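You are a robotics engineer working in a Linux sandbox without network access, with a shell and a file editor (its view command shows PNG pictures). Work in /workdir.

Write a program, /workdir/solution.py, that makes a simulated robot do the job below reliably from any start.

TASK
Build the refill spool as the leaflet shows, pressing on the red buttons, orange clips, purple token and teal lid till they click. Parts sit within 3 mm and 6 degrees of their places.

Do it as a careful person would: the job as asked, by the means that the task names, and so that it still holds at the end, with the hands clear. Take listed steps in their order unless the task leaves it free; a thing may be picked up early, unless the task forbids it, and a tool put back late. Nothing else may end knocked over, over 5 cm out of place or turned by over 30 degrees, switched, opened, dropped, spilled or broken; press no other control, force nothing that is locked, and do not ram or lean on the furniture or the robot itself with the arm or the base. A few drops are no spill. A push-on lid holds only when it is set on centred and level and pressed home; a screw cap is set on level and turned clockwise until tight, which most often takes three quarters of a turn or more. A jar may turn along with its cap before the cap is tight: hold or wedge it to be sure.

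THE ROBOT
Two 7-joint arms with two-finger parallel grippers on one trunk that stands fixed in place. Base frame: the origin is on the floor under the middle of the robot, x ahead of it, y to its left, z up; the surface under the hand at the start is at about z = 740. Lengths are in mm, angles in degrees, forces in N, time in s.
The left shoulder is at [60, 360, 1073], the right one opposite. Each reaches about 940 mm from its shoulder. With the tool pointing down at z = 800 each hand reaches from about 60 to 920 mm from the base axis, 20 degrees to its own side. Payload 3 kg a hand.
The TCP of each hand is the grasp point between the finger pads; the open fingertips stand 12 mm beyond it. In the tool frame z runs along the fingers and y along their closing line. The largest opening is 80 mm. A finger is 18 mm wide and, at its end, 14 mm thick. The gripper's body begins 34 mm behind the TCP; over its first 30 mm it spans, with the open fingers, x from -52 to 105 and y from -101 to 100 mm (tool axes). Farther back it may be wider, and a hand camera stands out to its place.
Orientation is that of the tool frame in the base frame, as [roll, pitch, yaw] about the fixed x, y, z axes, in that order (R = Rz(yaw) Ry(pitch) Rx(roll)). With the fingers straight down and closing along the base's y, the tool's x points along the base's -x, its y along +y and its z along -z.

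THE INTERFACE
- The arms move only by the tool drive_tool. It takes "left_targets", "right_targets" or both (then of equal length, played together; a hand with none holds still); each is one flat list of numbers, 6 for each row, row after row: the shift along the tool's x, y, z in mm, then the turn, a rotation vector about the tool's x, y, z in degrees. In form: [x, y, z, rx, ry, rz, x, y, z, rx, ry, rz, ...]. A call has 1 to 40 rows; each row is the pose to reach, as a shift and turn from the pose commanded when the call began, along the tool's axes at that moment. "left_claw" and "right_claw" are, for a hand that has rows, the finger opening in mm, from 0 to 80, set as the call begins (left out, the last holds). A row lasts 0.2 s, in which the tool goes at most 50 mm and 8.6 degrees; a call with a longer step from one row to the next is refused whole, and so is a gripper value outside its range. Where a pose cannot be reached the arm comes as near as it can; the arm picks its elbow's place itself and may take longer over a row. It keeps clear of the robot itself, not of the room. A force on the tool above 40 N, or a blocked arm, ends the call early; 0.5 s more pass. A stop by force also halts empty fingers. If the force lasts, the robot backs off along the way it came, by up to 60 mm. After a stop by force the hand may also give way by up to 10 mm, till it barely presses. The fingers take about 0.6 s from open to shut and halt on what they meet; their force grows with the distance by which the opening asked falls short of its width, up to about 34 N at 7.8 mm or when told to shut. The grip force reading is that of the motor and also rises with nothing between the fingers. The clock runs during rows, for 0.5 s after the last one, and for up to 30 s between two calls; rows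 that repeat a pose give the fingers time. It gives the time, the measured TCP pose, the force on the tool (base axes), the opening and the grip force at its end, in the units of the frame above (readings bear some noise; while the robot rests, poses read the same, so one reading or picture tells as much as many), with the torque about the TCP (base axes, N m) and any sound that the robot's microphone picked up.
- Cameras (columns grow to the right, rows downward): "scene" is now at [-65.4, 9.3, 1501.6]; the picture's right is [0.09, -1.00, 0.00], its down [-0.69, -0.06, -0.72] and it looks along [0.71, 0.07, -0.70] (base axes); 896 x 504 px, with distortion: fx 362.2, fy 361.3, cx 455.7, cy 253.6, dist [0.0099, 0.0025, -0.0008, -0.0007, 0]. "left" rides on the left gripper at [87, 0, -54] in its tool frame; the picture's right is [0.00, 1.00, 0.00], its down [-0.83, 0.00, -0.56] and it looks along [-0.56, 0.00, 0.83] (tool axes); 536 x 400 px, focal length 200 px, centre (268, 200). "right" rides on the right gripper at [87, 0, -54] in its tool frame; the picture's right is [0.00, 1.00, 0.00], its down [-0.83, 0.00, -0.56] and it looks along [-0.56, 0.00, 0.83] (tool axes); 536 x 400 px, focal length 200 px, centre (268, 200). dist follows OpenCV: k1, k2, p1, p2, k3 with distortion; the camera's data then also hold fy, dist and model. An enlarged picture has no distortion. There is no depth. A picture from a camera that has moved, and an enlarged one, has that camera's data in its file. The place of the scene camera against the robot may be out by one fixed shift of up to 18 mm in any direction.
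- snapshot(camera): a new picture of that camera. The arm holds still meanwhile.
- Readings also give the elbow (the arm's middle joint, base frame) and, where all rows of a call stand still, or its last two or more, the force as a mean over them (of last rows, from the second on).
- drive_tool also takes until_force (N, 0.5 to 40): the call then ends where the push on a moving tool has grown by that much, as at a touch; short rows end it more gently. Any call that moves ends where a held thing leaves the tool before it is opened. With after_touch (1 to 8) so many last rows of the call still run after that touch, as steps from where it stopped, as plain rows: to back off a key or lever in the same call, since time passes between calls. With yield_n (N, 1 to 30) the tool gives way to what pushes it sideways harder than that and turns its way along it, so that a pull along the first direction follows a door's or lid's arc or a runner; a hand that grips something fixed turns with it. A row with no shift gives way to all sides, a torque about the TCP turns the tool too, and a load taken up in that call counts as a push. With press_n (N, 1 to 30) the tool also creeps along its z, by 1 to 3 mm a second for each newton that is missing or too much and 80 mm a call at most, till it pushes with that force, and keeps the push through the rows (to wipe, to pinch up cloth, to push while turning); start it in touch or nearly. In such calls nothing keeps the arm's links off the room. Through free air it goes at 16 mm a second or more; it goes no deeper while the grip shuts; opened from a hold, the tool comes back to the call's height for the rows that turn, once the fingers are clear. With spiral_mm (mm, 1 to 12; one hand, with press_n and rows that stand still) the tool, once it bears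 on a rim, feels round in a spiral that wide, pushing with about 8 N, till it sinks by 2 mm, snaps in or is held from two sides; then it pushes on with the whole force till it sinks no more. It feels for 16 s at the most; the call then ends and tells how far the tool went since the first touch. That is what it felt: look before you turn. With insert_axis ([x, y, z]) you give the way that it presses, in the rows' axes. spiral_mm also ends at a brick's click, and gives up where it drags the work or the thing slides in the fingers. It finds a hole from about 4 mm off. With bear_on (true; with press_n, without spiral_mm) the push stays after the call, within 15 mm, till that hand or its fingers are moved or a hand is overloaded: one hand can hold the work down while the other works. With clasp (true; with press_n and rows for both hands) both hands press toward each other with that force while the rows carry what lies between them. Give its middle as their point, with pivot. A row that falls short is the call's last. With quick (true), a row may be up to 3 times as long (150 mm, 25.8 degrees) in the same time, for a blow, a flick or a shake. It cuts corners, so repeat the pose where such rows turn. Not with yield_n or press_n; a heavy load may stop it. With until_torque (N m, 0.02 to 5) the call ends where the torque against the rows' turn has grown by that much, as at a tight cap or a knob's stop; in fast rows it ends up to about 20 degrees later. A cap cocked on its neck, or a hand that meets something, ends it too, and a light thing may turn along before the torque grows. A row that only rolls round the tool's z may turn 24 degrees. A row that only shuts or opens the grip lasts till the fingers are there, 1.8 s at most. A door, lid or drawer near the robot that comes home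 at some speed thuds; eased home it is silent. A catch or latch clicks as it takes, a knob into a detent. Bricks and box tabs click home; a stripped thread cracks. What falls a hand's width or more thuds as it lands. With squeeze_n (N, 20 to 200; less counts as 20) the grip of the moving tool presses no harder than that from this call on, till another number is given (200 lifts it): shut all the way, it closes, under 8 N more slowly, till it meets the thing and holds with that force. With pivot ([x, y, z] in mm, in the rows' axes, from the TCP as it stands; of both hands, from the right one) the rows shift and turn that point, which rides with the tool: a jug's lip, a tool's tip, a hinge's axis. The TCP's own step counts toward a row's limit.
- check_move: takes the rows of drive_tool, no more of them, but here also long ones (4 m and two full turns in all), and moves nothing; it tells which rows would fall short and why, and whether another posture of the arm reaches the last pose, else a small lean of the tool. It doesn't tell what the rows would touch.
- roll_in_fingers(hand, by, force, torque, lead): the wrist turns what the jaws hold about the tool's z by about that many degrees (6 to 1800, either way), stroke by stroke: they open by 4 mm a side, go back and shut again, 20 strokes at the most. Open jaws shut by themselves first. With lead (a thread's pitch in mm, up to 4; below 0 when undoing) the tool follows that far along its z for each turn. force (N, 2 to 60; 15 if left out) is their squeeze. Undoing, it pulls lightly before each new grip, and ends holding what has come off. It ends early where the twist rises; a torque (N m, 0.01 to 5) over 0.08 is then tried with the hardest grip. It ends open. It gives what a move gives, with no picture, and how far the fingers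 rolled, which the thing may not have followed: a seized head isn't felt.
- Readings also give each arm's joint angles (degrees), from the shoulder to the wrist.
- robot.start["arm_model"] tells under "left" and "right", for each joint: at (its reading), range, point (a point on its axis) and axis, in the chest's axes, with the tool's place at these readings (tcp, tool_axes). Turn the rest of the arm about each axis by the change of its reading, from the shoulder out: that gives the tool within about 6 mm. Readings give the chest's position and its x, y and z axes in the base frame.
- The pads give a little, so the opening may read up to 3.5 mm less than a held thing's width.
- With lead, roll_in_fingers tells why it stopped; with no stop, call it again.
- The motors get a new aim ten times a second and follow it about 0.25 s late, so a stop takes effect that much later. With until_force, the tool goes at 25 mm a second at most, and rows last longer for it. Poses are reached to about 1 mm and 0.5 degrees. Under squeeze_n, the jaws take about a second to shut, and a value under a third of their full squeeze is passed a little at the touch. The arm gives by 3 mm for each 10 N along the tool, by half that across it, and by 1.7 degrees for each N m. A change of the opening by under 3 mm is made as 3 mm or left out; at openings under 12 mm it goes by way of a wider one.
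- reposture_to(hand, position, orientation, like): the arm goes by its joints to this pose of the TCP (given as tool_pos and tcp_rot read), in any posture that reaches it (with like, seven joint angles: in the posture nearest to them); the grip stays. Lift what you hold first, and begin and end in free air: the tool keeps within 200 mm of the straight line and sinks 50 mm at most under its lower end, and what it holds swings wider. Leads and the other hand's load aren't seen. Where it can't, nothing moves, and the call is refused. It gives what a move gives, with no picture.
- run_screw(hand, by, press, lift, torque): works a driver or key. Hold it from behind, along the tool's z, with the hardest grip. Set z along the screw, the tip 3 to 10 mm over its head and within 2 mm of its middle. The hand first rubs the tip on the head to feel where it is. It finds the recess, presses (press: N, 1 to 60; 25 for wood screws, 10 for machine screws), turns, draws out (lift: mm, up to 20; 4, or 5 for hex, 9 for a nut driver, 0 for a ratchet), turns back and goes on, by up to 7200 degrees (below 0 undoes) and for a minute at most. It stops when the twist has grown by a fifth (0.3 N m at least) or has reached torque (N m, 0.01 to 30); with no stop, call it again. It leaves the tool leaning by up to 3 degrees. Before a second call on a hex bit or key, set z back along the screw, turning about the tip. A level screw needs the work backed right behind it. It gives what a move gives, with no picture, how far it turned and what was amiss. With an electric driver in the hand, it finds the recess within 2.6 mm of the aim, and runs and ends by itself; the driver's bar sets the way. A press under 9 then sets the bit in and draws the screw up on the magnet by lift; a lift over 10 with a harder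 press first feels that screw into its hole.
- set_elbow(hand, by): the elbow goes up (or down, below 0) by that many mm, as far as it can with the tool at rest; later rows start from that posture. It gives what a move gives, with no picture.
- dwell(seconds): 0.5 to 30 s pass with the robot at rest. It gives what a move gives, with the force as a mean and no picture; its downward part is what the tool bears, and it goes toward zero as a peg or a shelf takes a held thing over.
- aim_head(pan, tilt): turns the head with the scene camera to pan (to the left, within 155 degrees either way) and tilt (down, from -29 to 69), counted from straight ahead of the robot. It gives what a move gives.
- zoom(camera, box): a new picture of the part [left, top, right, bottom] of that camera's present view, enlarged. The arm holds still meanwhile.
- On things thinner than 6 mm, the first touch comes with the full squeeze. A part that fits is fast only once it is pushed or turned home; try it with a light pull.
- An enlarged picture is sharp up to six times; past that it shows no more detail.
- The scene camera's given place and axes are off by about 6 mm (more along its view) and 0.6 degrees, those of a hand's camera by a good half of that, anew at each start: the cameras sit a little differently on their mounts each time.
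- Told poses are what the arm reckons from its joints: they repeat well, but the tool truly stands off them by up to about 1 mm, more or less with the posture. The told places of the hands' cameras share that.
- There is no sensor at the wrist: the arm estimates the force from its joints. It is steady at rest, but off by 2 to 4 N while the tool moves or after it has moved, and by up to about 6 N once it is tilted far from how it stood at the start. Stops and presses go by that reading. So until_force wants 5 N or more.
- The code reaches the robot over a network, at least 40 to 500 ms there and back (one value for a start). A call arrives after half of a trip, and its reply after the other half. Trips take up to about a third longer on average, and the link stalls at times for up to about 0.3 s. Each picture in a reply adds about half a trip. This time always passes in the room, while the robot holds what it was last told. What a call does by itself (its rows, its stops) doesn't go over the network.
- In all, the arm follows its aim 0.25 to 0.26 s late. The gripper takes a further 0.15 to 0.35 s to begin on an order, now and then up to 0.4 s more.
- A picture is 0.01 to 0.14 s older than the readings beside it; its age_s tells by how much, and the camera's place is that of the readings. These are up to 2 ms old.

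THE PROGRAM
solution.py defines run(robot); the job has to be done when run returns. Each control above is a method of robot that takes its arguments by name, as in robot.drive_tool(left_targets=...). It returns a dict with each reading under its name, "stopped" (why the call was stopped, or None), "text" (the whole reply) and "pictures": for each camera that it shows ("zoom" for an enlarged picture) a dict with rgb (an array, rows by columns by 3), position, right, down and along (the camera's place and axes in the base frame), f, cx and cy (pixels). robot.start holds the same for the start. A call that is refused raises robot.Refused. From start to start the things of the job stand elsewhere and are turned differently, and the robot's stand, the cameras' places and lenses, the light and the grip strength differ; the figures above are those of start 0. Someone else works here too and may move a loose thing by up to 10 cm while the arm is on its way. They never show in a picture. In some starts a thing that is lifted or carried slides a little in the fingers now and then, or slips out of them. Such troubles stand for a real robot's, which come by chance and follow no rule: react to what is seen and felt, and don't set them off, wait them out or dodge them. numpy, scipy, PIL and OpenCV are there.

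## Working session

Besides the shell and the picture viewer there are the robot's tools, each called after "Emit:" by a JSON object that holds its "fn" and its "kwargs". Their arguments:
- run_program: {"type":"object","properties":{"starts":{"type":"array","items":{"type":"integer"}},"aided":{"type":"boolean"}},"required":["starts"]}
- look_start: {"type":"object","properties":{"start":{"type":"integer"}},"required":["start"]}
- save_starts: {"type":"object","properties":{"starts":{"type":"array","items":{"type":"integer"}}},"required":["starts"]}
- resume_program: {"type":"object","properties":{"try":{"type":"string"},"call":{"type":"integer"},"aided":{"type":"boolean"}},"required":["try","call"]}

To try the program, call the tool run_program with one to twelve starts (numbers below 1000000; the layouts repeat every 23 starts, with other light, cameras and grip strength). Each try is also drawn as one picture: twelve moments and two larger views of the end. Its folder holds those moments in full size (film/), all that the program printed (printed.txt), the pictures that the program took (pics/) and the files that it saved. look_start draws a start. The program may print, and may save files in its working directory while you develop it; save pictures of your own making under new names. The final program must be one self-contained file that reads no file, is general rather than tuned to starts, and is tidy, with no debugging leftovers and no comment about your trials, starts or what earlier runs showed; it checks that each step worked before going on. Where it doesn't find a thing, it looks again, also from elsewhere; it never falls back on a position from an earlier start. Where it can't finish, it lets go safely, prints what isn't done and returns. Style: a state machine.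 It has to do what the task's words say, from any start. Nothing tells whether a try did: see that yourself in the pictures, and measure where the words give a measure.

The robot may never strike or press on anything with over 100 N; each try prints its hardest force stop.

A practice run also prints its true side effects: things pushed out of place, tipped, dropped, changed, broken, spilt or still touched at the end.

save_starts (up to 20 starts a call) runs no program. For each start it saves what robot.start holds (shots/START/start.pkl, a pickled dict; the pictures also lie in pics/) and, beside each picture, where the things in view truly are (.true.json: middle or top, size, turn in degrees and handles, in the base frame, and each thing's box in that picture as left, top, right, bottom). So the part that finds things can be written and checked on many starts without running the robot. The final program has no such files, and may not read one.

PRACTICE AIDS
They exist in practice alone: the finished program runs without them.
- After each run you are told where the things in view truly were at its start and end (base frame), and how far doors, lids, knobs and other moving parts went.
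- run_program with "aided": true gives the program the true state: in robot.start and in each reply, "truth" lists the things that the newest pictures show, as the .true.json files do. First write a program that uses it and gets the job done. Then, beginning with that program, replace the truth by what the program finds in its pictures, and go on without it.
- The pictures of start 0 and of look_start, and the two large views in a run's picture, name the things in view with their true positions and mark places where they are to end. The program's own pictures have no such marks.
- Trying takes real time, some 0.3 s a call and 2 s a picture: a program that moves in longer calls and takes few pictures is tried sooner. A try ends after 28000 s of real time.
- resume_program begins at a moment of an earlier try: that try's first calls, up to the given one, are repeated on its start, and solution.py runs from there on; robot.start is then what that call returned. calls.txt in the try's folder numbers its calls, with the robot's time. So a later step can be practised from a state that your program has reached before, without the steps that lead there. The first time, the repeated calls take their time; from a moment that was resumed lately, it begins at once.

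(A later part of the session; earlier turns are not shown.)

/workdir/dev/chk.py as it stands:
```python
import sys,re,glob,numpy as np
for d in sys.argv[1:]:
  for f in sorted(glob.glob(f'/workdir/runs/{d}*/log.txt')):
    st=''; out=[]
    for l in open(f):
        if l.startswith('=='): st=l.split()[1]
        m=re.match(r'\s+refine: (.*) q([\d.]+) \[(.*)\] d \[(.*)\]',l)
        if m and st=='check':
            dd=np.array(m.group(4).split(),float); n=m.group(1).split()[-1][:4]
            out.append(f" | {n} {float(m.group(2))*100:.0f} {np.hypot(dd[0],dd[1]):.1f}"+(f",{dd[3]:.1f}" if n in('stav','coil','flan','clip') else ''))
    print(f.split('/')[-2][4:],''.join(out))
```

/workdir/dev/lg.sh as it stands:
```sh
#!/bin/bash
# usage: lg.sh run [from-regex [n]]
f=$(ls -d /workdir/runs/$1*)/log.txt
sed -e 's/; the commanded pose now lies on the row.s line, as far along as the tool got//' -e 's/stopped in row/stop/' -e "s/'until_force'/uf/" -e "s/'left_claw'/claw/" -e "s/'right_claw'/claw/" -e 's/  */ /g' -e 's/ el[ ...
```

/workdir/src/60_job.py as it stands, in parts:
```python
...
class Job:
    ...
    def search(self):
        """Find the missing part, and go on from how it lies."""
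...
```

Emit:
{"fn": "run_program", "kwargs": {"starts": [99,122,123,124,125,126,138,139,140,141,142,143]}}

```text
start 99: the program ran to its end; ended at 974 s after 569 calls; force stops 0; side effects: none; picture: runs/033_start99/film.png
truly, at the start (base frame, mm): post flange middle [822.0, 107.0, 771.0], turned -95.0 degrees; hub stave middle [649.0, 184.0, 763.0], turned -97.0 degrees; hub stave middle [669.0, 254.0, 763.0], turned -109.0 degrees; hub stave middle [613.0, 360.0, 763.0], turned -77.0 degrees; hub stave middle [627.0, 434.0, 763.0], turned -61.0 degrees; refill coil middle [811.0, 330.0, 762.0], turned -108.0 degrees; collar flange middle [829.0, -122.0, 748.0], turned -96.0 degrees; drier sleeve middle [773.0, 510.0, 771.0], turned -80.0 degrees; silica gel cartridge middle [852.0, 509.0, 766.0], turned -106.0 degrees; lock button middle [613.0, 92.0, 746.0], turned -70.0 degrees; lock button middle [584.0, 13.0, 746.0], turned -59.0 degrees; lock button middle [635.0, 25.0, 746.0], turned -55.0 degrees; lock button middle [697.0, -111.0, 746.0], turned -94.0 degrees; vented lid middle [873.0, -300.0, 746.0], turned -88.0 degrees; strand clip middle [698.0, -255.0, 746.0], turned -52.0 degrees; strand clip middle [661.0, -162.0, 746.0], turned -54.0 degrees
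truly, at the end (base frame, mm): post flange middle [725.0, 42.0, 771.0], turned -65.0 degrees; hub stave middle [709.0, 76.0, 767.0], turned 115.0 degrees; hub stave middle [691.0, 27.0, 767.0], turned -156.0 degrees; hub stave middle [741.0, 9.0, 767.0], turned -65.0 degrees; hub stave middle [758.0, 58.0, 767.0], turned 25.0 degrees; refill coil middle [724.0, 42.0, 766.0], turned -155.0 degrees; collar flange middle [725.0, 42.0, 798.0], turned -65.0 degrees; drier sleeve middle [725.0, 42.0, 785.0], turned -86.0 degrees; lock button middle [708.0, 79.0, 801.0], turned -90.0 degrees; lock button middle [761.0, 59.0, 801.0], turned -77.0 degrees; lock button middle [742.0, 6.0, 801.0], turned 1.0 degrees; lock button middle [688.0, 25.0, 801.0], turned -129.0 degrees; vented lid middle [725.0, 42.0, 819.0], turned -65.0 degrees; strand clip middle [694.0, 108.0, 801.0], turned -64.0 degrees; strand clip middle [756.0, -24.0, 801.0], turned -64.0 degrees; colour token middle [661.0, 13.0, 800.0], turned -116.0 degrees
fitted 16 of 16

start 122: the program ran to its end; ended at 930 s after 602 calls; force stops 0; side effects: none; picture: runs/033_start122/film.png
truly, at the start (base frame, mm): post flange middle [822.0, 107.0, 771.0], turned -95.0 degrees; hub stave middle [649.0, 184.0, 763.0], turned -97.0 degrees; hub stave middle [669.0, 254.0, 763.0], turned -109.0 degrees; hub stave middle [613.0, 360.0, 763.0], turned -77.0 degrees; hub stave middle [627.0, 434.0, 763.0], turned -61.0 degrees; refill coil middle [811.0, 330.0, 762.0], turned -108.0 degrees; collar flange middle [829.0, -122.0, 748.0], turned -96.0 degrees; drier sleeve middle [773.0, 510.0, 771.0], turned -80.0 degrees; silica gel cartridge middle [852.0, 509.0, 766.0], turned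 -106.0 degrees; lock button middle [613.0, 92.0, 746.0], turned -70.0 degrees; lock button middle [584.0, 13.0, 746.0], turned -59.0 degrees; lock button middle [635.0, 25.0, 746.0], turned -55.0 degrees; lock button middle [697.0, -111.0, 746.0], turned -94.0 degrees; vented lid middle [873.0, -300.0, 746.0], turned -88.0 degrees; strand clip middle [698.0, -255.0, 746.0], turned -52.0 degrees; strand clip middle [661.0, -162.0, 746.0], turned -54.0 degrees
truly, at the end (base frame, mm): post flange middle [721.0, 45.0, 771.0], turned -64.0 degrees; hub stave middle [705.0, 78.0, 767.0], turned 115.0 degrees; hub stave middle [689.0, 28.0, 767.0], turned -154.0 degrees; hub stave middle [738.0, 12.0, 767.0], turned -63.0 degrees; hub stave middle [755.0, 61.0, 767.0], turned 26.0 degrees; refill coil middle [721.0, 45.0, 766.0], turned -64.0 degrees; collar flange middle [721.0, 45.0, 798.0], turned -64.0 degrees; drier sleeve middle [722.0, 45.0, 785.0], turned -86.0 degrees; silica gel cartridge middle [722.0, 45.0, 785.0], turned -126.0 degrees; lock button middle [704.0, 81.0, 801.0], turned -101.0 degrees; lock button middle [739.0, 9.0, 801.0], turned -108.0 degrees; lock button middle [757.0, 63.0, 801.0], turned -33.0 degrees; lock button middle [686.0, 27.0, 801.0], turned -127.0 degrees; vented lid middle [722.0, 45.0, 819.0], turned -64.0 degrees; strand clip middle [689.0, 111.0, 801.0], turned -62.0 degrees; strand clip middle [753.0, -20.0, 801.0], turned -64.0 degrees
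Setback: the refill coil has slid in the fingers
fitted 16 of 16

start 123: the program ran to its end; ended at 992 s after 586 calls; force stops 0; side effects: none; picture: runs/033_start123/film.png
truly, at the start (base frame, mm): post flange middle [761.0, 106.0, 771.0], turned -80.0 degrees; hub stave middle [608.0, 235.0, 763.0], turned -90.0 degrees; hub stave middle [669.0, 311.0, 763.0], turned -68.0 degrees; hub stave middle [681.0, 244.0, 763.0], turned -99.0 degrees; hub stave middle [667.0, 438.0, 763.0], turned -96.0 degrees; refill coil middle [837.0, 330.0, 762.0], turned -115.0 degrees; collar flange middle [781.0, -112.0, 748.0], turned -96.0 degrees; drier sleeve middle [749.0, 513.0, 771.0], turned -71.0 degrees; lock button middle [629.0, 110.0, 746.0], turned -59.0 degrees; lock button middle [604.0, 34.0, 746.0], turned -57.0 degrees; lock button middle [606.0, -57.0, 746.0], turned -95.0 degrees; lock button middle [649.0, -127.0, 746.0], turned -93.0 degrees; vented lid middle [821.0, -299.0, 746.0], turned -66.0 degrees; strand clip middle [610.0, -196.0, 746.0], turned -107.0 degrees; strand clip middle [604.0, -283.0, 746.0], turned -114.0 degrees; colour token middle [695.0, -289.0, 745.0], turned -101.0 degrees
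truly, at the end (base frame, mm): post flange middle [711.0, 61.0, 771.0], turned -63.0 degrees; hub stave middle [695.0, 94.0, 767.0], turned 117.0 degrees; hub stave middle [744.0, 78.0, 767.0], turned 27.0 degrees; hub stave middle [728.0, 28.0, 767.0], turned -63.0 degrees; hub stave middle [678.0, 45.0, 767.0], turned -153.0 degrees; refill coil middle [711.0, 62.0, 766.0], turned -154.0 degrees; collar flange middle [710.0, 61.0, 798.0], turned -64.0 degrees; drier sleeve middle [711.0, 61.0, 785.0], turned -74.0 degrees; lock button middle [747.0, 79.0, 801.0], turned -138.0 degrees; lock button middle [729.0, 25.0, 801.0], turned -4.0 degrees; lock button middle [693.0, 96.0, 801.0], turned -54.0 degrees; lock button middle [676.0, 43.0, 801.0], turned -96.0 degrees; vented lid middle [711.0, 61.0, 819.0], turned -63.0 degrees; strand clip middle [743.0, -5.0, 801.0], turned -65.0 degrees; strand clip middle [678.0, 126.0, 801.0], turned -63.0 degrees; colour token middle [648.0, 30.0, 800.0], turned -104.0 degrees
fitted 16 of 16

start 124: the program ran to its end; ended at 942 s after 597 calls; force stops 0; side effects: none; picture: runs/033_start124/film.png
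truly, at the start (base frame, mm): post flange middle [775.0, 109.0, 771.0], turned -102.0 degrees; hub stave middle [604.0, 246.0, 763.0], turned -100.0 degrees; hub stave middle [602.0, 296.0, 763.0], turned -90.0 degrees; hub stave middle [630.0, 369.0, 763.0], turned -76.0 degrees; hub stave middle [612.0, 444.0, 763.0], turned -67.0 degrees; refill coil middle [780.0, 332.0, 762.0], turned -111.0 degrees; collar flange middle [826.0, -150.0, 748.0], turned -89.0 degrees; drier sleeve middle [700.0, 492.0, 771.0], turned -69.0 degrees; silica gel cartridge middle [924.0, 394.0, 766.0], turned -108.0 degrees; lock button middle [598.0, 175.0, 746.0], turned -101.0 degrees; lock button middle [656.0, -90.0, 746.0], turned -69.0 degrees; lock button middle [610.0, -52.0, 746.0], turned -125.0 degrees; lock button middle [617.0, -98.0, 746.0], turned -118.0 degrees; vented lid middle [735.0, -338.0, 746.0], turned -96.0 degrees; strand clip middle [595.0, -167.0, 746.0], turned -111.0 degrees; strand clip middle [643.0, -229.0, 746.0], turned -74.0 degrees
truly, at the end (base frame, mm): post flange middle [715.0, 46.0, 771.0], turned -71.0 degrees; hub stave middle [702.0, 80.0, 767.0], turned 109.0 degrees; hub stave middle [749.0, 58.0, 767.0], turned 19.0 degrees; hub stave middle [680.0, 33.0, 767.0], turned -161.0 degrees; hub stave middle [727.0, 10.0, 767.0], turned -70.0 degrees; refill coil middle [713.0, 45.0, 766.0], turned -162.0 degrees; collar flange middle [714.0, 45.0, 798.0], turned -71.0 degrees; drier sleeve middle [714.0, 45.0, 785.0], turned -70.0 degrees; silica gel cartridge middle [715.0, 45.0, 786.0], turned -108.0 degrees; lock button middle [728.0, 8.0, 801.0], turned -97.0 degrees; lock button middle [702.0, 83.0, 801.0], turned -65.0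 degrees; lock button middle [752.0, 59.0, 801.0], turned 179.0 degrees; lock button middle [677.0, 32.0, 801.0], turned -145.0 degrees; vented lid middle [714.0, 45.0, 819.0], turned -71.0 degrees; strand clip middle [690.0, 114.0, 801.0], turned -70.0 degrees; strand clip middle [738.0, -24.0, 801.0], turned -72.0 degrees
fitted 16 of 16

start 125: the program ran to its end; ended at 991 s after 610 calls; force stops 0; side effects: none; picture: runs/033_start125/film.png
truly, at the start (base frame, mm): post flange middle [783.0, 130.0, 771.0], turned -92.0 degrees; hub stave middle [614.0, 172.0, 763.0], turned -89.0 degrees; hub stave middle [627.0, 303.0, 763.0], turned -102.0 degrees; hub stave middle [721.0, 439.0, 763.0], turned -95.0 degrees; hub stave middle [656.0, 372.0, 763.0], turned -60.0 degrees; refill coil middle [847.0, 348.0, 762.0], turned -89.0 degrees; collar flange middle [762.0, -127.0, 748.0], turned -106.0 degrees; drier sleeve middle [735.0, 525.0, 771.0], turned -96.0 degrees; silica gel cartridge middle [825.0, 471.0, 766.0], turned -105.0 degrees; lock button middle [598.0, 132.0, 746.0], turned -74.0 degrees; lock button middle [622.0, 3.0, 746.0], turned -111.0 degrees; lock button middle [624.0, 46.0, 746.0], turned -105.0 degrees; lock button middle [603.0, -139.0, 746.0], turned -54.0 degrees; vented lid middle [903.0, -303.0, 746.0], turned -88.0 degrees; strand clip middle [595.0, -199.0, 746.0], turned -74.0 degrees; strand clip middle [763.0, -301.0, 746.0], turned -59.0 degrees
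truly, at the end (base frame, mm): post flange middle [707.0, 62.0, 771.0], turned -61.0 degrees; hub stave middle [689.0, 94.0, 767.0], turned 118.0 degrees; hub stave middle [675.0, 45.0, 767.0], turned -151.0 degrees; hub stave middle [740.0, 79.0, 767.0], turned 29.0 degrees; hub stave middle [725.0, 30.0, 767.0], turned -62.0 degrees; refill coil middle [707.0, 61.0, 766.0], turned -61.0 degrees; collar flange middle [706.0, 62.0, 798.0], turned -61.0 degrees; drier sleeve middle [707.0, 62.0, 785.0], turned -96.0 degrees; silica gel cartridge middle [707.0, 62.0, 784.0], turned -105.0 degrees; lock button middle [726.0, 27.0, 801.0], turned -75.0 degrees; lock button middle [742.0, 81.0, 801.0], turned -97.0 degrees; lock button middle [672.0, 43.0, 801.0], turned -137.0 degrees; lock button middle [688.0, 97.0, 801.0], turned -50.0 degrees; vented lid middle [707.0, 62.0, 819.0], turned -60.0 degrees; strand clip middle [742.0, -1.0, 801.0], turned -61.0 degrees; strand clip middle [671.0, 126.0, 801.0], turned -61.0 degrees
fitted 16 of 16

start 126: the program ran to its end; ended at 1056 s after 564 calls; force stops 0; side effects: none; picture: runs/033_start126/film.png
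truly, at the start (base frame, mm): post flange middle [764.0, 91.0, 771.0], turned -112.0 degrees; hub stave middle [614.0, 254.0, 763.0], turned -112.0 degrees; hub stave middle [596.0, 313.0, 763.0], turned -84.0 degrees; hub stave middle [722.0, 444.0, 763.0], turned -88.0 degrees; hub stave middle [649.0, 361.0, 763.0], turned -93.0 degrees; refill coil middle [787.0, 329.0, 762.0], turned -96.0 degrees; collar flange middle [803.0, -145.0, 748.0], turned -85.0 degrees; drier sleeve middle [731.0, 508.0, 771.0], turned -117.0 degrees; silica gel cartridge middle [936.0, 501.0, 766.0], turned -117.0 degrees; lock button middle [593.0, 132.0, 746.0], turned -97.0 degrees; lock button middle [591.0, 72.0, 746.0], turned -68.0 degrees; lock button middle [595.0, -11.0, 746.0], turned -115.0 degrees; lock button middle [621.0, -144.0, 746.0], turned -120.0 degrees; vented lid middle [896.0, -327.0, 746.0], turned -70.0 degrees; strand clip middle [586.0, -228.0, 746.0], turned -115.0 degrees; strand clip middle [673.0, -199.0, 746.0], turned -113.0 degrees
truly, at the end (base frame, mm): post flange middle [711.0, 31.0, 771.0], turned -81.0 degrees; hub stave middle [675.0, 25.0, 767.0], turned -171.0 degrees; hub stave middle [717.0, -5.0, 767.0], turned -81.0 degrees; hub stave middle [748.0, 37.0, 767.0], turned 10.0 degrees; hub stave middle [706.0, 67.0, 767.0], turned 99.0 degrees; refill coil middle [712.0, 30.0, 766.0], turned -80.0 degrees; collar flange middle [711.0, 31.0, 798.0], turned -80.0 degrees; drier sleeve middle [712.0, 31.0, 785.0], turned -122.0 degrees; silica gel cartridge middle [711.0, 31.0, 784.0], turned -121.0 degrees; lock button middle [718.0, -8.0, 801.0], turned -106.0 degrees; lock button middle [751.0, 38.0, 801.0], turned -13.0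 degrees; lock button middle [672.0, 25.0, 801.0], turned -151.0 degrees; lock button middle [705.0, 71.0, 801.0], turned -126.0 degrees; vented lid middle [712.0, 31.0, 819.0], turned -80.0 degrees; strand clip middle [699.0, 103.0, 801.0], turned -80.0 degrees; strand clip middle [723.0, -41.0, 801.0], turned -81.0 degrees
fitted 16 of 16

start 138: the program ran to its end; ended at 1084 s after 581 calls; force stops 0; side effects: none; picture: runs/033_start138/film.png
truly, at the start (base frame, mm): post flange middle [796.0, 93.0, 771.0], turned -66.0 degrees; hub stave middle [725.0, 250.0, 763.0], turned -71.0 degrees; hub stave middle [658.0, 315.0, 763.0], turned -89.0 degrees; hub stave middle [637.0, 257.0, 763.0], turned -97.0 degrees; hub stave middle [689.0, 406.0, 763.0], turned -74.0 degrees; refill coil middle [877.0, 330.0, 762.0], turned -92.0 degrees; collar flange middle [768.0, -143.0, 748.0], turned -79.0 degrees; drier sleeve middle [697.0, 506.0, 771.0], turned -104.0 degrees; silica gel cartridge middle [752.0, 348.0, 766.0], turned -80.0 degrees; lock button middle [629.0, 82.0, 746.0], turned -85.0 degrees; lock button middle [582.0, 109.0, 746.0], turned -96.0 degrees; lock button middle [621.0, -55.0, 746.0], turned -130.0 degrees; lock button middle [639.0, 3.0, 746.0], turned -60.0 degrees; vented lid middle [910.0, -300.0, 746.0], turned -74.0 degrees; strand clip middle [603.0, -215.0, 746.0], turned -81.0 degrees; strand clip middle [608.0, -255.0, 746.0], turned -99.0 degrees
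truly, at the end (base frame, mm): post flange middle [728.0, 44.0, 771.0], turned -67.0 degrees; hub stave middle [743.0, 10.0, 767.0], turned -68.0 degrees; hub stave middle [715.0, 78.0, 767.0], turned 112.0 degrees; hub stave middle [695.0, 29.0, 767.0], turned -157.0 degrees; hub stave middle [763.0, 58.0, 767.0], turned 23.0 degrees; refill coil middle [729.0, 45.0, 766.0], turned -67.0 degrees; collar flange middle [728.0, 44.0, 798.0], turned -67.0 degrees; drier sleeve middle [728.0, 45.0, 785.0], turned -111.0 degrees; silica gel cartridge middle [729.0, 44.0, 785.0], turned -87.0 degrees; lock button middle [744.0, 7.0, 801.0], turned -123.0 degrees; lock button middle [713.0, 81.0, 801.0], turned -118.0 degrees; lock button middle [691.0, 28.0, 801.0], turned -149.0 degrees; lock button middle [765.0, 59.0, 801.0], turned -25.0 degrees; vented lid middle [728.0, 45.0, 819.0], turned -67.0 degrees; strand clip middle [756.0, -23.0, 801.0], turned -68.0 degrees; strand clip middle [700.0, 112.0, 801.0], turned -67.0 degrees
fitted 16 of 16

start 139: the program ran to its end; ended at 943 s after 608 calls; force stops 0; side effects: none; picture: runs/033_start139/film.png
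truly, at the start (base frame, mm): post flange middle [791.0, 96.0, 771.0], turned -91.0 degrees; hub stave middle [629.0, 231.0, 763.0], turned -67.0 degrees; hub stave middle [636.0, 292.0, 763.0], turned -69.0 degrees; hub stave middle [631.0, 348.0, 763.0], turned -70.0 degrees; hub stave middle [675.0, 477.0, 763.0], turned -73.0 degrees; refill coil middle [790.0, 310.0, 762.0], turned -59.0 degrees; collar flange middle [783.0, -117.0, 748.0], turned -86.0 degrees; drier sleeve middle [801.0, 485.0, 771.0], turned -72.0 degrees; silica gel cartridge middle [895.0, 516.0, 766.0], turned -95.0 degrees; lock button middle [669.0, 48.0, 746.0], turned -83.0 degrees; lock button middle [656.0, -79.0, 746.0], turned -118.0 degrees; lock button middle [609.0, -79.0, 746.0], turned -89.0 degrees; lock button middle [653.0, -41.0, 746.0], turned -56.0 degrees; vented lid middle [922.0, -306.0, 746.0], turned -92.0 degrees; strand clip middle [695.0, -254.0, 746.0], turned -84.0 degrees; strand clip middle [615.0, -163.0, 746.0], turned -76.0 degrees
truly, at the end (base frame, mm): post flange middle [710.0, 78.0, 771.0], turned -61.0 degrees; hub stave middle [742.0, 96.0, 767.0], turned 28.0 degrees; hub stave middle [692.0, 111.0, 767.0], turned 118.0 degrees; hub stave middle [728.0, 46.0, 767.0], turned -61.0 degrees; hub stave middle [677.0, 60.0, 767.0], turned -152.0 degrees; refill coil middle [709.0, 78.0, 766.0], turned -61.0 degrees; collar flange middle [710.0, 78.0, 798.0], turned -62.0 degrees; drier sleeve middle [711.0, 78.0, 785.0], turned -74.0 degrees; lock button middle [729.0, 43.0, 801.0], turned -40.0 degrees; lock button middle [691.0, 113.0, 801.0], turned -104.0 degrees; lock button middle [675.0, 59.0, 801.0], turned -105.0 degrees; lock button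 middle [745.0, 97.0, 801.0], turned -74.0 degrees; vented lid middle [711.0, 78.0, 819.0], turned -62.0 degrees; strand clip middle [744.0, 13.0, 801.0], turned -62.0 degrees; strand clip middle [676.0, 143.0, 801.0], turned -62.0 degrees; colour token middle [648.0, 45.0, 800.0], turned -129.0 degrees
Setback: a part has slipped out of the right hand
fitted 16 of 16

start 140: the program ran to its end; ended at 866 s after 534 calls; force stops 0; side effects: none; picture: runs/033_start140/film.png
truly, at the start (base frame, mm): post flange middle [800.0, 81.0, 771.0], turned -78.0 degrees; hub stave middle [608.0, 161.0, 763.0], turned -78.0 degrees; hub stave middle [632.0, 287.0, 763.0], turned -78.0 degrees; hub stave middle [617.0, 350.0, 763.0], turned -89.0 degrees; hub stave middle [611.0, 438.0, 763.0], turned -60.0 degrees; refill coil middle [773.0, 307.0, 762.0], turned -81.0 degrees; collar flange middle [805.0, -141.0, 748.0], turned -95.0 degrees; drier sleeve middle [727.0, 508.0, 771.0], turned -118.0 degrees; silica gel cartridge middle [821.0, 482.0, 766.0], turned -103.0 degrees; lock button middle [661.0, 75.0, 746.0], turned -114.0 degrees; lock button middle [654.0, -55.0, 746.0], turned -66.0 degrees; lock button middle [671.0, -101.0, 746.0], turned -61.0 degrees; lock button middle [592.0, -55.0, 746.0], turned -75.0 degrees; vented lid middle [815.0, -312.0, 746.0], turned -58.0 degrees; strand clip middle [714.0, -266.0, 746.0], turned -126.0 degrees; strand clip middle [603.0, -248.0, 746.0], turned -93.0 degrees
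truly, at the end (base frame, mm): post flange middle [723.0, 47.0, 771.0], turned -62.0 degrees; hub stave middle [756.0, 64.0, 767.0], turned 28.0 degrees; hub stave middle [706.0, 80.0, 767.0], turned 116.0 degrees; hub stave middle [691.0, 30.0, 767.0], turned -152.0 degrees; hub stave middle [740.0, 14.0, 767.0], turned -63.0 degrees; refill coil middle [723.0, 46.0, 766.0], turned -61.0 degrees; collar flange middle [724.0, 47.0, 798.0], turned -63.0 degrees; drier sleeve middle [724.0, 47.0, 785.0], turned -121.0 degrees; lock button middle [704.0, 82.0, 801.0], turned -131.0 degrees; lock button middle [759.0, 66.0, 801.0], turned -84.0 degrees; lock button middle [742.0, 12.0, 801.0], turned -48.0 degrees; lock button middle [688.0, 28.0, 801.0], turned -92.0 degrees; vented lid middle [724.0, 47.0, 819.0], turned -63.0 degrees; strand clip middle [690.0, 112.0, 801.0], turned -62.0 degrees; strand clip middle [758.0, -18.0, 801.0], turned -63.0 degrees; colour token middle [662.0, 14.0, 800.0], turned -97.0 degrees
fitted 16 of 16

start 141: the program ran to its end; ended at 972 s after 553 calls; force stops 0; side effects: none; picture: runs/033_start141/film.png
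truly, at the start (base frame, mm): post flange middle [793.0, 67.0, 771.0], turned -86.0 degrees; hub stave middle [666.0, 225.0, 763.0], turned -91.0 degrees; hub stave middle [713.0, 349.0, 763.0], turned -54.0 degrees; hub stave middle [602.0, 372.0, 763.0], turned -101.0 degrees; hub stave middle [678.0, 439.0, 763.0], turned -104.0 degrees; refill coil middle [849.0, 291.0, 762.0], turned -85.0 degrees; collar flange middle [819.0, -141.0, 748.0], turned -88.0 degrees; drier sleeve middle [802.0, 517.0, 771.0], turned -68.0 degrees; silica gel cartridge middle [892.0, 490.0, 766.0], turned -100.0 degrees; lock button middle [600.0, 136.0, 746.0], turned -82.0 degrees; lock button middle [590.0, -28.0, 746.0], turned -92.0 degrees; lock button middle [677.0, -163.0, 746.0], turned -116.0 degrees; lock button middle [623.0, -45.0, 746.0], turned -61.0 degrees; vented lid middle [923.0, -296.0, 746.0], turned -88.0 degrees; strand clip middle [701.0, -270.0, 746.0], turned -99.0 degrees; strand clip middle [658.0, -287.0, 746.0], turned -82.0 degrees
truly, at the end (base frame, mm): post flange middle [719.0, 43.0, 771.0], turned -53.0 degrees; hub stave middle [742.0, 13.0, 767.0], turned -53.0 degrees; hub stave middle [749.0, 65.0, 767.0], turned 38.0 degrees; hub stave middle [697.0, 72.0, 767.0], turned 126.0 degrees; hub stave middle [690.0, 20.0, 767.0], turned -143.0 degrees; refill coil middle [719.0, 42.0, 766.0], turned -53.0 degrees; collar flange middle [719.0, 42.0, 798.0], turned -53.0 degrees; drier sleeve middle [720.0, 42.0, 785.0], turned -90.0 degrees; silica gel cartridge middle [721.0, 41.0, 785.0], turned -107.0 degrees; lock button middle [695.0, 74.0, 801.0], turned -89.0 degrees; lock button middle [743.0, 11.0, 801.0], turned -144.0 degrees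; lock button middle [687.0, 18.0, 801.0], turned -124.0 degrees; lock button middle [751.0, 67.0, 801.0], turned -38.0 degrees; vented lid middle [720.0, 42.0, 819.0], turned -53.0 degrees; strand clip middle [675.0, 100.0, 801.0], turned -52.0 degrees; strand clip middle [763.0, -16.0, 801.0], turned -53.0 degrees
fitted 16 of 16

start 142: the program ran to its end; ended at 972 s after 566 calls; force stops 0; side effects: none; picture: runs/033_start142/film.png
truly, at the start (base frame, mm): post flange middle [794.0, 88.0, 771.0], turned -99.0 degrees; hub stave middle [646.0, 186.0, 763.0], turned -69.0 degrees; hub stave middle [625.0, 258.0, 763.0], turned -75.0 degrees; hub stave middle [653.0, 336.0, 763.0], turned -103.0 degrees; hub stave middle [674.0, 477.0, 763.0], turned -115.0 degrees; refill coil middle [859.0, 292.0, 762.0], turned -87.0 degrees; collar flange middle [782.0, -138.0, 748.0], turned -102.0 degrees; drier sleeve middle [758.0, 440.0, 771.0], turned -126.0 degrees; silica gel cartridge middle [868.0, 522.0, 766.0], turned -94.0 degrees; lock button middle [631.0, 65.0, 746.0], turned -85.0 degrees; lock button middle [643.0, 2.0, 746.0], turned -83.0 degrees; lock button middle [649.0, -141.0, 746.0], turned -66.0 degrees; lock button middle [605.0, -59.0, 746.0], turned -78.0 degrees; vented lid middle [796.0, -343.0, 746.0], turned -60.0 degrees; strand clip middle [705.0, -275.0, 746.0], turned -113.0 degrees; strand clip middle [661.0, -299.0, 746.0], turned -60.0 degrees
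truly, at the end (base frame, mm): post flange middle [700.0, 49.0, 771.0], turned -70.0 degrees; hub stave middle [688.0, 84.0, 767.0], turned 109.0 degrees; hub stave middle [735.0, 62.0, 767.0], turned 19.0 degrees; hub stave middle [713.0, 14.0, 767.0], turned -70.0 degrees; hub stave middle [666.0, 36.0, 767.0], turned -161.0 degrees; refill coil middle [700.0, 48.0, 766.0], turned -73.0 degrees; collar flange middle [700.0, 49.0, 798.0], turned -71.0 degrees; drier sleeve middle [700.0, 49.0, 785.0], turned -121.0 degrees; silica gel cartridge middle [701.0, 49.0, 784.0], turned -106.0 degrees; lock button middle [738.0, 62.0, 801.0], turned -35.0 degrees; lock button middle [687.0, 87.0, 801.0], turned -64.0 degrees; lock button middle [663.0, 35.0, 801.0], turned -91.0 degrees; lock button middle [714.0, 11.0, 801.0], turned -42.0 degrees; vented lid middle [700.0, 49.0, 819.0], turned -71.0 degrees; strand clip middle [724.0, -20.0, 801.0], turned -72.0 degrees; strand clip middle [676.0, 118.0, 801.0], turned -69.0 degrees
fitted 16 of 16

start 143: the program ran to its end; ended at 938 s after 613 calls; force stops 0; side effects: none; picture: runs/033_start143/film.png
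truly, at the start (base frame, mm): post flange middle [787.0, 117.0, 771.0], turned -99.0 degrees; hub stave middle [617.0, 247.0, 763.0], turned -93.0 degrees; hub stave middle [638.0, 173.0, 763.0], turned -63.0 degrees; hub stave middle [613.0, 332.0, 763.0], turned -71.0 degrees; hub stave middle [647.0, 480.0, 763.0], turned -100.0 degrees; refill coil middle [805.0, 324.0, 762.0], turned -79.0 degrees; collar flange middle [786.0, -151.0, 748.0], turned -93.0 degrees; drier sleeve middle [755.0, 485.0, 771.0], turned -61.0 degrees; silica gel cartridge middle [858.0, 524.0, 766.0], turned -90.0 degrees; lock button middle [650.0, -20.0, 746.0], turned -89.0 degrees; lock button middle [721.0, -33.0, 746.0], turned -66.0 degrees; lock button middle [659.0, 37.0, 746.0], turned -111.0 degrees; lock button middle [588.0, -154.0, 746.0], turned -57.0 degrees; vented lid middle [932.0, -249.0, 746.0], turned -88.0 degrees; strand clip middle [665.0, -144.0, 746.0], turned -81.0 degrees; strand clip middle [629.0, -281.0, 746.0], turned -58.0 degrees
truly, at the end (base frame, mm): post flange middle [712.0, 89.0, 771.0], turned -98.0 degrees; hub stave middle [676.0, 94.0, 767.0], turned 172.0 degrees; hub stave middle [749.0, 84.0, 767.0], turned -7.0 degrees; hub stave middle [717.0, 126.0, 767.0], turned 82.0 degrees; hub stave middle [708.0, 52.0, 767.0], turned -98.0 degrees; refill coil middle [712.0, 88.0, 766.0], turned -98.0 degrees; collar flange middle [713.0, 90.0, 798.0], turned -99.0 degrees; drier sleeve middle [713.0, 90.0, 785.0], turned -70.0 degrees; silica gel cartridge middle [713.0, 91.0, 784.0], turned -99.0 degrees; lock button middle [673.0, 95.0, 801.0], turned -142.0 degrees; lock button middle [752.0, 84.0, 801.0], turned -13.0 degrees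; lock button middle [718.0, 129.0, 801.0], turned -104.0 degrees; lock button middle [707.0, 50.0, 801.0], turned -51.0 degrees; vented lid middle [713.0, 90.0, 819.0], turned -98.0 degrees; strand clip middle [702.0, 17.0, 801.0], turned -99.0 degrees; strand clip middle [724.0, 162.0, 801.0], turned -98.0 degrees
fitted 16 of 16
```

```bash
cd /workdir && for r in runs/033_*; do echo -n "$r: "; awk '/== press.*cartridge/{p=1} /== check/{p=0} p' $r/log.txt | grep "until_force" | sed -E "s/.*until_force': ([0-9]+)\} \[ *[-0-9.]+ +[-0-9.]+ +([0-9.]+) *\].*/\1:\2/" | xargs echo -n; echo -n "  lid: "; awk '/== press.*lid/{p=1} /== check/{p=0} p' $r/log.txt | grep "until_force" | sed -E "s/.*until_force': ([0-9]+)\} \[ *[-0-9.]+ +[-0-9.]+ +([0-9.]+) *\].*/\1:\2/" | xargs echo -n; echo -n "  table "; grep feel_table $r/log.txt | tail -1 | awk '{print $2}'; done; python3 dev/chk.py 033 | cut -c1-330
```

```text
runs/033_start122: 8:870.8 8:870.8 15:859.3 22:836.9 22:823.7  lid: 8:837.9 8:837.9  table 740.40
runs/033_start123: 8:822.8 8:822.8  lid: 8:837.2 8:837.3  table 740.20
runs/033_start124: 8:871.7 8:871.6 15:870.1 22:856.9 22:854.2 30:845.3 30:843.5 38:824.4  lid: 8:837.6 8:837.6  table 740.50
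runs/033_start125: 8:823.7 8:823.7 15:823.7 22:823.8 22:823.8  lid: 8:836.8 8:836.8  table 739.80
runs/033_start126: 8:823.4 8:823.4  lid: 8:837.4 8:837.4  table 740.20
runs/033_start138: 8:866.4 8:866.4 15:844. 22:843.5 22:823.1  lid: 8:837.6 8:837.6  table 740.40
runs/033_start139: 8:822.6 8:822.6  lid: 8:838.1 8:838.1  table 740.00
runs/033_start140: 8:823.2 8:823.2  lid: 8:836.9 8:836.9  table 740.10
runs/033_start141: 8:868.9 8:868.9 15:845.9 22:823.2  lid: 8:837.4 8:837.4  table 740.50
runs/033_start142: 8:823.5 8:823.5  lid: 8:837.3 8:837.3  table 740.50
runs/033_start143: 8:823.3 8:823.3  lid: 8:837.3 8:837.3  table 740.30
runs/033_start99: 8:824.5 8:824.5 15:824.4 22:823.9 22:824.2  lid: 8:837. 8:837.  table 740.30
start122  | stav 85 0.4,-0.9 | stav 76 0.7,-1.2 | stav 84 0.1,-0.5 | stav 69 0.9,0.4 | coil 81 1.2,-0.0 | flan 100 0.0,0.0 | butt 100 1.0 | butt 100 0.3 | butt 99 0.1 | butt 99 0.5 | slee 92 0.6 | cart 77 2.1 | lid 76 0.7 | toke 98 0.2 | clip 79 0.1,0.1 | clip 78 0.3,1.5
start123  | stav 81 0.5,-0.4 | stav 77 0.3,-0.2 | stav 77 0.7,0.5 | stav 64 0.9,-0.4 | coil 83 0.2,-0.5 | flan 98 0.1,0.0 | butt 100 0.6 | butt 99 0.8 | butt 97 0.3 | butt 98 1.2 | slee 92 0.7 | cart 82 0.2 | lid 86 0.5 | toke 97 0.2 | clip 78 0.2,-1.1 | clip 79 0.2,0.7
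start124  | stav 82 0.1,-0.8 | stav 81 0.2,-0.4 | stav 73 1.0,-0.7 | stav 76 0.4,1.7 | coil 82 1.3,-0.6 | flan 96 0.1,0.0 | butt 100 0.8 | butt 100 0.5 | butt 100 0.9 | butt 99 1.0 | slee 91 0.9 | cart 96 2.4 | lid 79 0.7 | toke 98 0.2 | clip 74 0.1,-1.3 | clip 78 0.1,0.9
start125  | stav 80 0.2,-0.8 | stav 78 0.1,-1.0 | stav 77 0.4,-1.6 | stav 78 0.5,0.2 | coil 77 1.6,-0.0 | flan 98 0.1,0.0 | butt 100 0.5 | butt 100 0.9 | butt 98 1.1 | butt 100 1.1 | slee 94 0.5 | cart 88 0.8 | lid 75 0.8 | toke 99 0.3 | clip 79 0.3,-0.4 | clip 79 0.2,-0.0
start126  | stav 82 0.3,-0.2 | stav 80 0.3,-0.2 | stav 71 1.1,-0.3 | stav 73 0.4,1.6 | coil 78 1.4,0.2 | flan 97 0.1,-0.0 | butt 98 0.9 | butt 100 0.9 | butt 100 0.9 | butt 98 1.0 | slee 91 0.8 | cart 88 0.2 | lid 76 0.7 | toke 98 0.4 | clip 78 0.1,-1.0 | clip 78 0.1,0.4
start138  | stav 77 0.5,-0.5 | stav 72 0.3,-0.6 | stav 78 0.7,-1.0 | stav 74 0.2,1.1 | coil 82 0.8,-0.0 | flan 99 0.0,0.0 | butt 100 0.4 | butt 100 0.1 | butt 100 0.5 | butt 98 1.0 | slee 97 0.7 | cart 85 1.9 | lid 74 0.8 | toke 98 0.6 | clip 80 0.1,-0.7 | clip 79 0.1,0.8
start139  | stav 72 0.6,-1.1 | stav 82 0.5,-0.9 | stav 74 1.1,-0.4 | stav 72 0.5,-0.9 | coil 80 1.0,0.4 | flan 98 0.0,-0.0 | butt 100 0.6 | butt 100 0.9 | butt 98 0.5 | butt 100 0.5 | slee 92 0.8 | cart 85 1.7 | lid 77 0.4 | toke 98 0.2 | clip 76 0.1,0.7 | clip 78 0.3,0.2
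start140  | stav 84 0.2,-0.8 | stav 83 0.8,-0.8 | stav 73 0.2,-1.9 | stav 74 0.9,0.9 | coil 79 0.7,1.1 | flan 96 0.0,0.0 | butt 100 0.7 | butt 98 1.0 | butt 100 0.8 | butt 99 0.8 | slee 94 0.7 | cart 85 0.1 | lid 81 0.6 | toke 98 0.1 | clip 75 0.1,-0.1 | clip 79 0.1,1.0
start141  | stav 82 0.1,-0.5 | stav 73 0.5,-1.3 | stav 78 0.8,0.5 | stav 76 0.3,-0.4 | coil 80 1.3,0.0 | flan 100 0.0,-0.0 | butt 100 0.5 | butt 100 0.6 | butt 98 0.6 | butt 100 0.8 | slee 95 0.9 | cart 85 1.2 | lid 83 0.9 | toke 98 0.3 | clip 77 0.2,0.7 | clip 78 0.2,-0.4
start142  | stav 81 0.3,-0.7 | stav 82 0.4,-0.6 | stav 79 0.2,0.3 | stav 64 0.7,-1.8 | coil 79 1.3,-1.8 | flan 96 0.1,-0.0 | butt 100 0.9 | butt 100 1.2 | butt 97 0.6 | butt 100 0.9 | slee 92 0.7 | cart 87 1.5 | lid 76 0.5 | toke 98 0.1 | clip 78 0.1,-0.8 | clip 79 0.2,2.4
start143  | stav 75 0.3,1.0 | stav 72 0.4,-0.2 | stav 72 0.7,0.7 | stav 69 0.5,1.4 | coil 82 0.2,-0.1 | flan 96 0.1,0.0 | butt 98 0.5 | butt 100 0.8 | butt 100 0.9 | butt 99 0.5 | slee 97 0.6 | cart 90 1.3 | lid 79 0.6 | toke 98 0.2 | clip 78 0.1,-0.2 | clip 79 0.1,0.2
start99  | stav 77 0.3,-0.4 | stav 73 0.6,-0.3 | stav 77 0.1,-0.3 | stav 71 0.5,1.0 | coil 82 0.7,0.1 | flan 99 0.0,-0.0 | butt 100 0.6 | butt 100 0.6 | butt 100 0.4 | butt 100 1.1 | slee 85 0.4 | cart 85 0.9 | lid 81 0.7 | toke 98 0.4 | clip 79 0.1,0.8 | clip 80 0.1,1.0
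```

View /workdir/runs/033_start124/film.png

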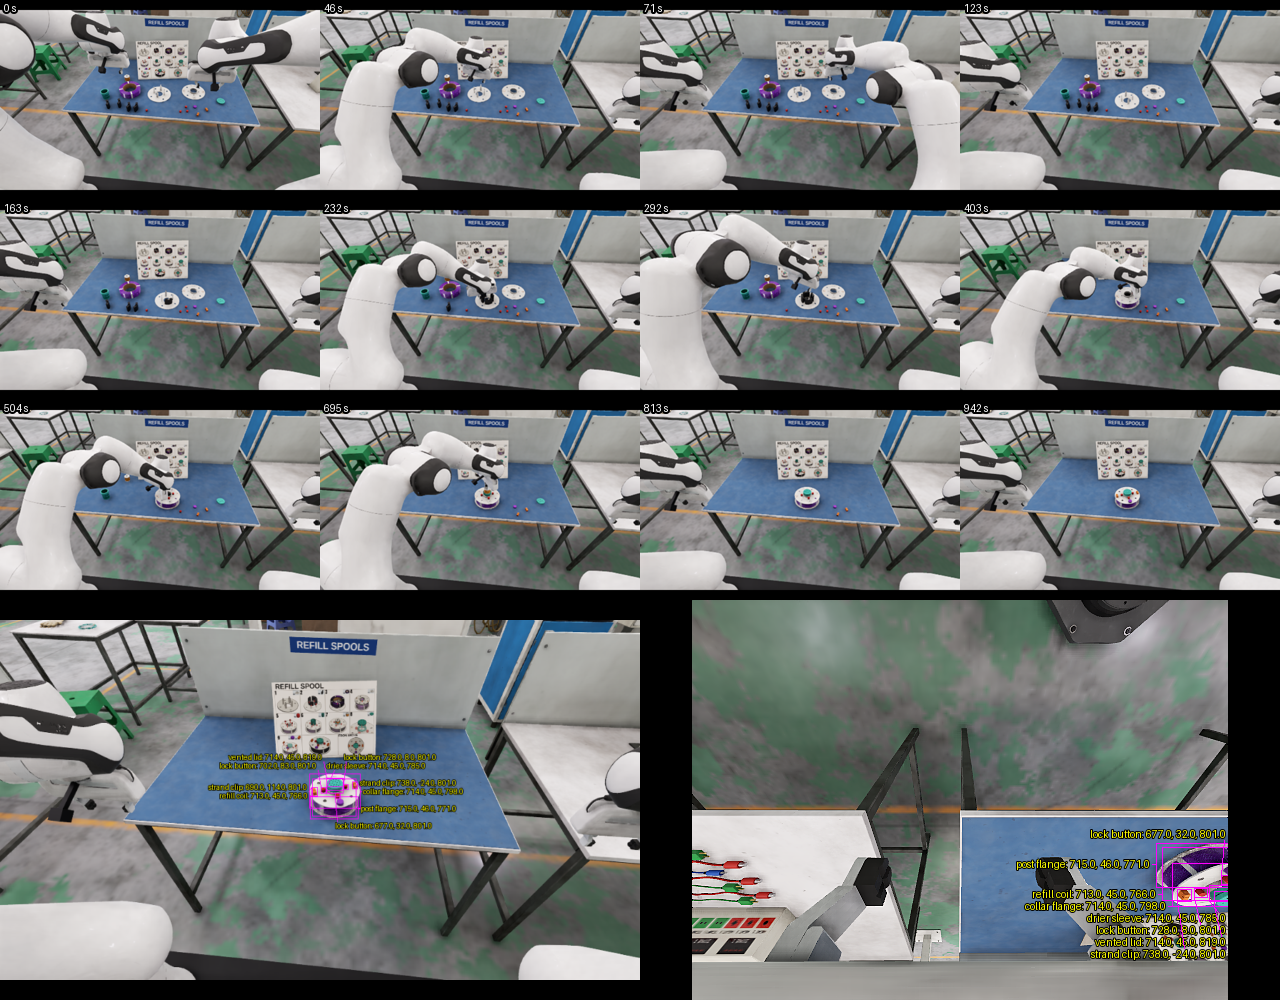

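```bash
cd /workdir && W=220 dev/lg.sh 033_start124 "== fit.*cartridge" 42; W=220 dev/lg.sh 033_start125 "== press.*cartridge" 14
```

```text
== fit #407 t660 silica gel cartridge
 route: lift [15. 15. 15. 15. 15. 40. 69. 91. 94.] len 400 of 359 
 #408 t662 l n4 [816.3 389.1 811.1] yaw119.8 F [ 0.6 -0.4 -1.1] w 12.8 
 #409 t666 l n18 [713.3 44.8 891.8] yaw123.1 F [0.2 2.4 0.5] w 12.8 
 stayed: q0.71
 stayed: q0.65
 locate: spool q0.91 [712.95 45.06 740.5 -71.54] d [-0.23 0.17 0. 0.02] 
 #412 t668 l n4 [713.3 44.8 891.7] yaw123.0 F [0.2 2.4 0.5] w 12.8 
 #413 t669 l n4 [713.2 44.9 877.5] yaw123.0 F [1.2 0.1 1.1] w 12.8 
 #414 t672 l n21 {uf: 10} [713.8 44.4 865.5] yaw123.0 F [2.2 0.2 2.8] w 12.8 stop 10 (left hand): FORCE
 #415 t674 l n15 {uf: 10} [713.5 44.1 865.5] yaw123.0 F [2.2 0.7 2.2] w 12.8 stop 5 (left hand): FORCE
 #416 t676 l n7 {uf: 22} [715. 42.6 862.9] yaw123.0 F [-0.2 -1.1 17.7] w 12.8 
 #417 t677 l n4 [714.5 42.8 862.6] yaw122.9 F [ 3.2 -2.8 9. ] w 12.8 
 #418 t678 l n4 [713.6 46.7 871.5] yaw123.0 F [ 0.6 -0.4 -0.6] w 12.8 
 #419 t681 l n18 {uf: 10} [714.1 44.3 862.5] yaw123.0 F [ 0. -1.9 0.6] w 12.8 stop 10 (left hand): FORCE
 #420 t682 l n13 {uf: 10} [714.3 44.4 862.3] yaw123.1 F [ 0.9 -0.2 0.3] w 12.8 stop 5 (left hand): FORCE
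 #421 t684 l n5 {uf: 22} [714.4 44.1 862. ] yaw123.1 F [-0.6 0.1 13.9] w 12.8 
 #422 t685 l n4 [714.4 44. 861.9] yaw123.1 F [ 1.4 -1. 6.4] w 12.8 
 #423 t687 l n4 [712.4 46.5 873.4] yaw123.1 F [ 0.2 -0.2 -2. ] w 12.8 
 #424 t689 l n19 {uf: 10} [713.4 45.2 862.1] yaw123.1 F [1.1 0. 0.8] w 12.8 stop 10 (left hand): FORCE
 #425 t691 l n13 {uf: 10} [713.6 45.4 861.7] yaw123.2 F [ 0.9 -1.4 1.8] w 12.8 stop 5 (left hand): FORCE
 #426 t692 l n5 {uf: 22} [713.7 45.2 861.6] yaw123.2 F [-0.7 0.9 13.9] w 13.0 
 #427 t694 l n4 [713.7 45.3 861.6] yaw123.2 F [ 1.9 -0.6 7.2] w 13.0 
 #428 t695 l n4 [711.2 45.7 873. ] yaw123.2 F [ 1.2 0.8 -1.6] w 13.0 
 #429 t698 l n18 {uf: 10} [712.7 44.3 861.4] yaw123.2 F [1.2 0. 2.1] w 13.0 stop 9 (left hand): FORCE
 #430 t699 l n13 {uf: 10} [712.5 44.7 861.4] yaw123.2 F [1.6 0. 1.6] w 13.0 stop 5 (left hand): FORCE
 #431 t701 l n5 {uf: 22} [712.7 44.7 861.3] yaw123.2 F [-0.6 0.4 14.1] w 13.0 
 #432 t702 l n4 [712.7 44.7 861.3] yaw123.2 F [ 1.9 -0.8 7.3] w 13.0 
 #433 t704 l n4 [712.8 44.4 873.5] yaw123.2 F [ 0.8 0.4 -1.3] w 13.0 
 #434 t706 l n19 {uf: 10} [713.4 43.7 861.5] yaw123.2 F [0.8 0.6 0.5] w 13.0 stop 11 (left hand): FORCE
 #435 t708 l n13 {uf: 10} [713. 43.5 861.5] yaw123.2 F [0.9 0.1 0.3] w 13.0 stop 5 (left hand): FORCE
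 #436 t710 l n5 {uf: 22} [713.4 43.6 861.4] yaw123.2 F [-0.8 0.3 12.8] w 13.0 
 #437 t711 l n4 [713.4 43.6 861.4] yaw123.2 F [ 1.7 -1.1 6.2] w 13.0 
 #438 t712 l n4 [712.3 44.9 872.9] yaw126.2 F [-0.4 1.3 -1.4] w 13.0 
 #439 t715 l n18 {uf: 10} [713.6 44.7 861.1] yaw126.2 F [0.7 0.7 1.1] w 13.0 stop 10 (left hand): FORCE
 #440 t716 l n13 {uf: 10} [713.3 44.9 861.1] yaw126.2 F [1.2 0.2 1.4] w 13.0 stop 5 (left hand): FORCE
 #441 t718 l n5 {uf: 22} [713.5 44.7 861. ] yaw126.3 F [-0.8 0.7 13.8] w 13.0 
 #442 t720 l n4 [713.3 44.9 861. ] yaw126.2 F [ 1.8 -0.6 5.5] w 13.0 
 #443 t721 l n4 [712.4 45.1 873.8] yaw120.4 F [-0.3 0.8 -1. ] w 13.0 
 #444 t724 l n19 {uf: 10} [713.9 44.7 861.2] yaw120.4 F [0.3 1. 1.6] w 13.0 stop 11 (left hand): FORCE
 #445 t725 l n13 {uf: 10} [713.6 44.5 861.2] yaw120.4 F [0.4 1.4 1.5] w 13.0 stop 5 (left hand): FORCE
 #446 t727 l n5 {uf: 22} [713.9 44.5 861. ] yaw120.4 F [-1.7 2. 14.3] w 13.0 
== press #454 t754 silica gel cartridge
 #455 t755 l n4 {claw: 0.0} [704.9 62.1 855.3] yaw119.6 F [-1.2 -0.6 0.5] w 0.0 
 #456 t760 l n21 {uf: 8} [705.5 61.5 823.7] yaw119.6 F [ 1.6 -0.6 0.9] w 0.0 stop 20 (left hand): FORCE
 #457 t761 l n5 {uf: 8} [705.4 62. 823.7] yaw119.6 F [-0.2 -0.7 -0.3] w 0.0 stop 4 (left hand): FORCE
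 #458 t763 l n15 {uf: 15} [706. 61.4 823.7] yaw119.6 F [-0.9 0.1 0.2] w 0.0 stop 6 (left hand): FORCE
 #459 t764 l n1 [704.6 62.2 823.9] yaw119.6 F [-1.4 -0.1 0.4] w 0.0 
 #460 t766 l n15 {uf: 22} [706.2 61.6 823.8] yaw119.6 F [0.3 0.2 3.1] w 0.0 stop 8 (left hand): FORCE
 #461 t767 l n1 [705.7 61.7 823.8] yaw119.6 F [1.1 0.8 3.4] w 0.0 
 #462 t769 l n15 {uf: 22} [706.1 61.7 823.8] yaw119.6 F [1.8 0.3 2.5] w 0.0 stop 8 (left hand): FORCE
 #463 t770 l n1 [705.5 62. 823.8] yaw119.6 F [2.3 0.4 3.8] w 0.0 
 #464 t772 l n5 [704.8 62. 852.9] yaw119.6 F [-0.3 -1.4 1.6] w 0.0 
== check #464 t772 silica gel cartridge
 #465 t773 l n4 {claw: 80.0} [705.2 62.6 885.1] yaw119.6 F [ 0.3 -0.3 1.5] w 80.0 
 locate: spool q0.94 [706.25 61.32 739.8 -60.52] d [ 1.32 -0.78 0. -0.01] 
```

```bash
cd /workdir && python3 - <<'EOF'
import glob,re,collections
res=collections.defaultdict(list)
for f in sorted(glob.glob('runs/02[1-9]*/log.txt')+glob.glob('runs/03*/log.txt')):
    kind=None; best={}
    for l in open(f):
        if l.startswith('=='): kind=' '.join(l.split()[4:]); st=l.split()[1]
        m=re.search(r"until_force': (\d+)\}",l)
        if m and st in('fit','press'): best[kind]=max(best.get(kind,0),int(m.group(1)))
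    for k,v in best.items(): res[k].append(v)
for k,v in res.items(): print(k,sorted(collections.Counter(v).items()))
EOF
```

```text
silica gel cartridge [(10, 39), (22, 12), (30, 2), (38, 1)]
vented lid [(15, 51), (22, 3)]
purple token [(8, 1), (10, 36), (15, 15), (22, 2)]
strand clip [(15, 28), (22, 25), (30, 1)]
hub stave [(10, 63)]
refill coil [(10, 62)]
collar flange [(10, 61)]
lock button [(15, 4), (22, 28), (30, 26)]
drier sleeve [(10, 55)]
```

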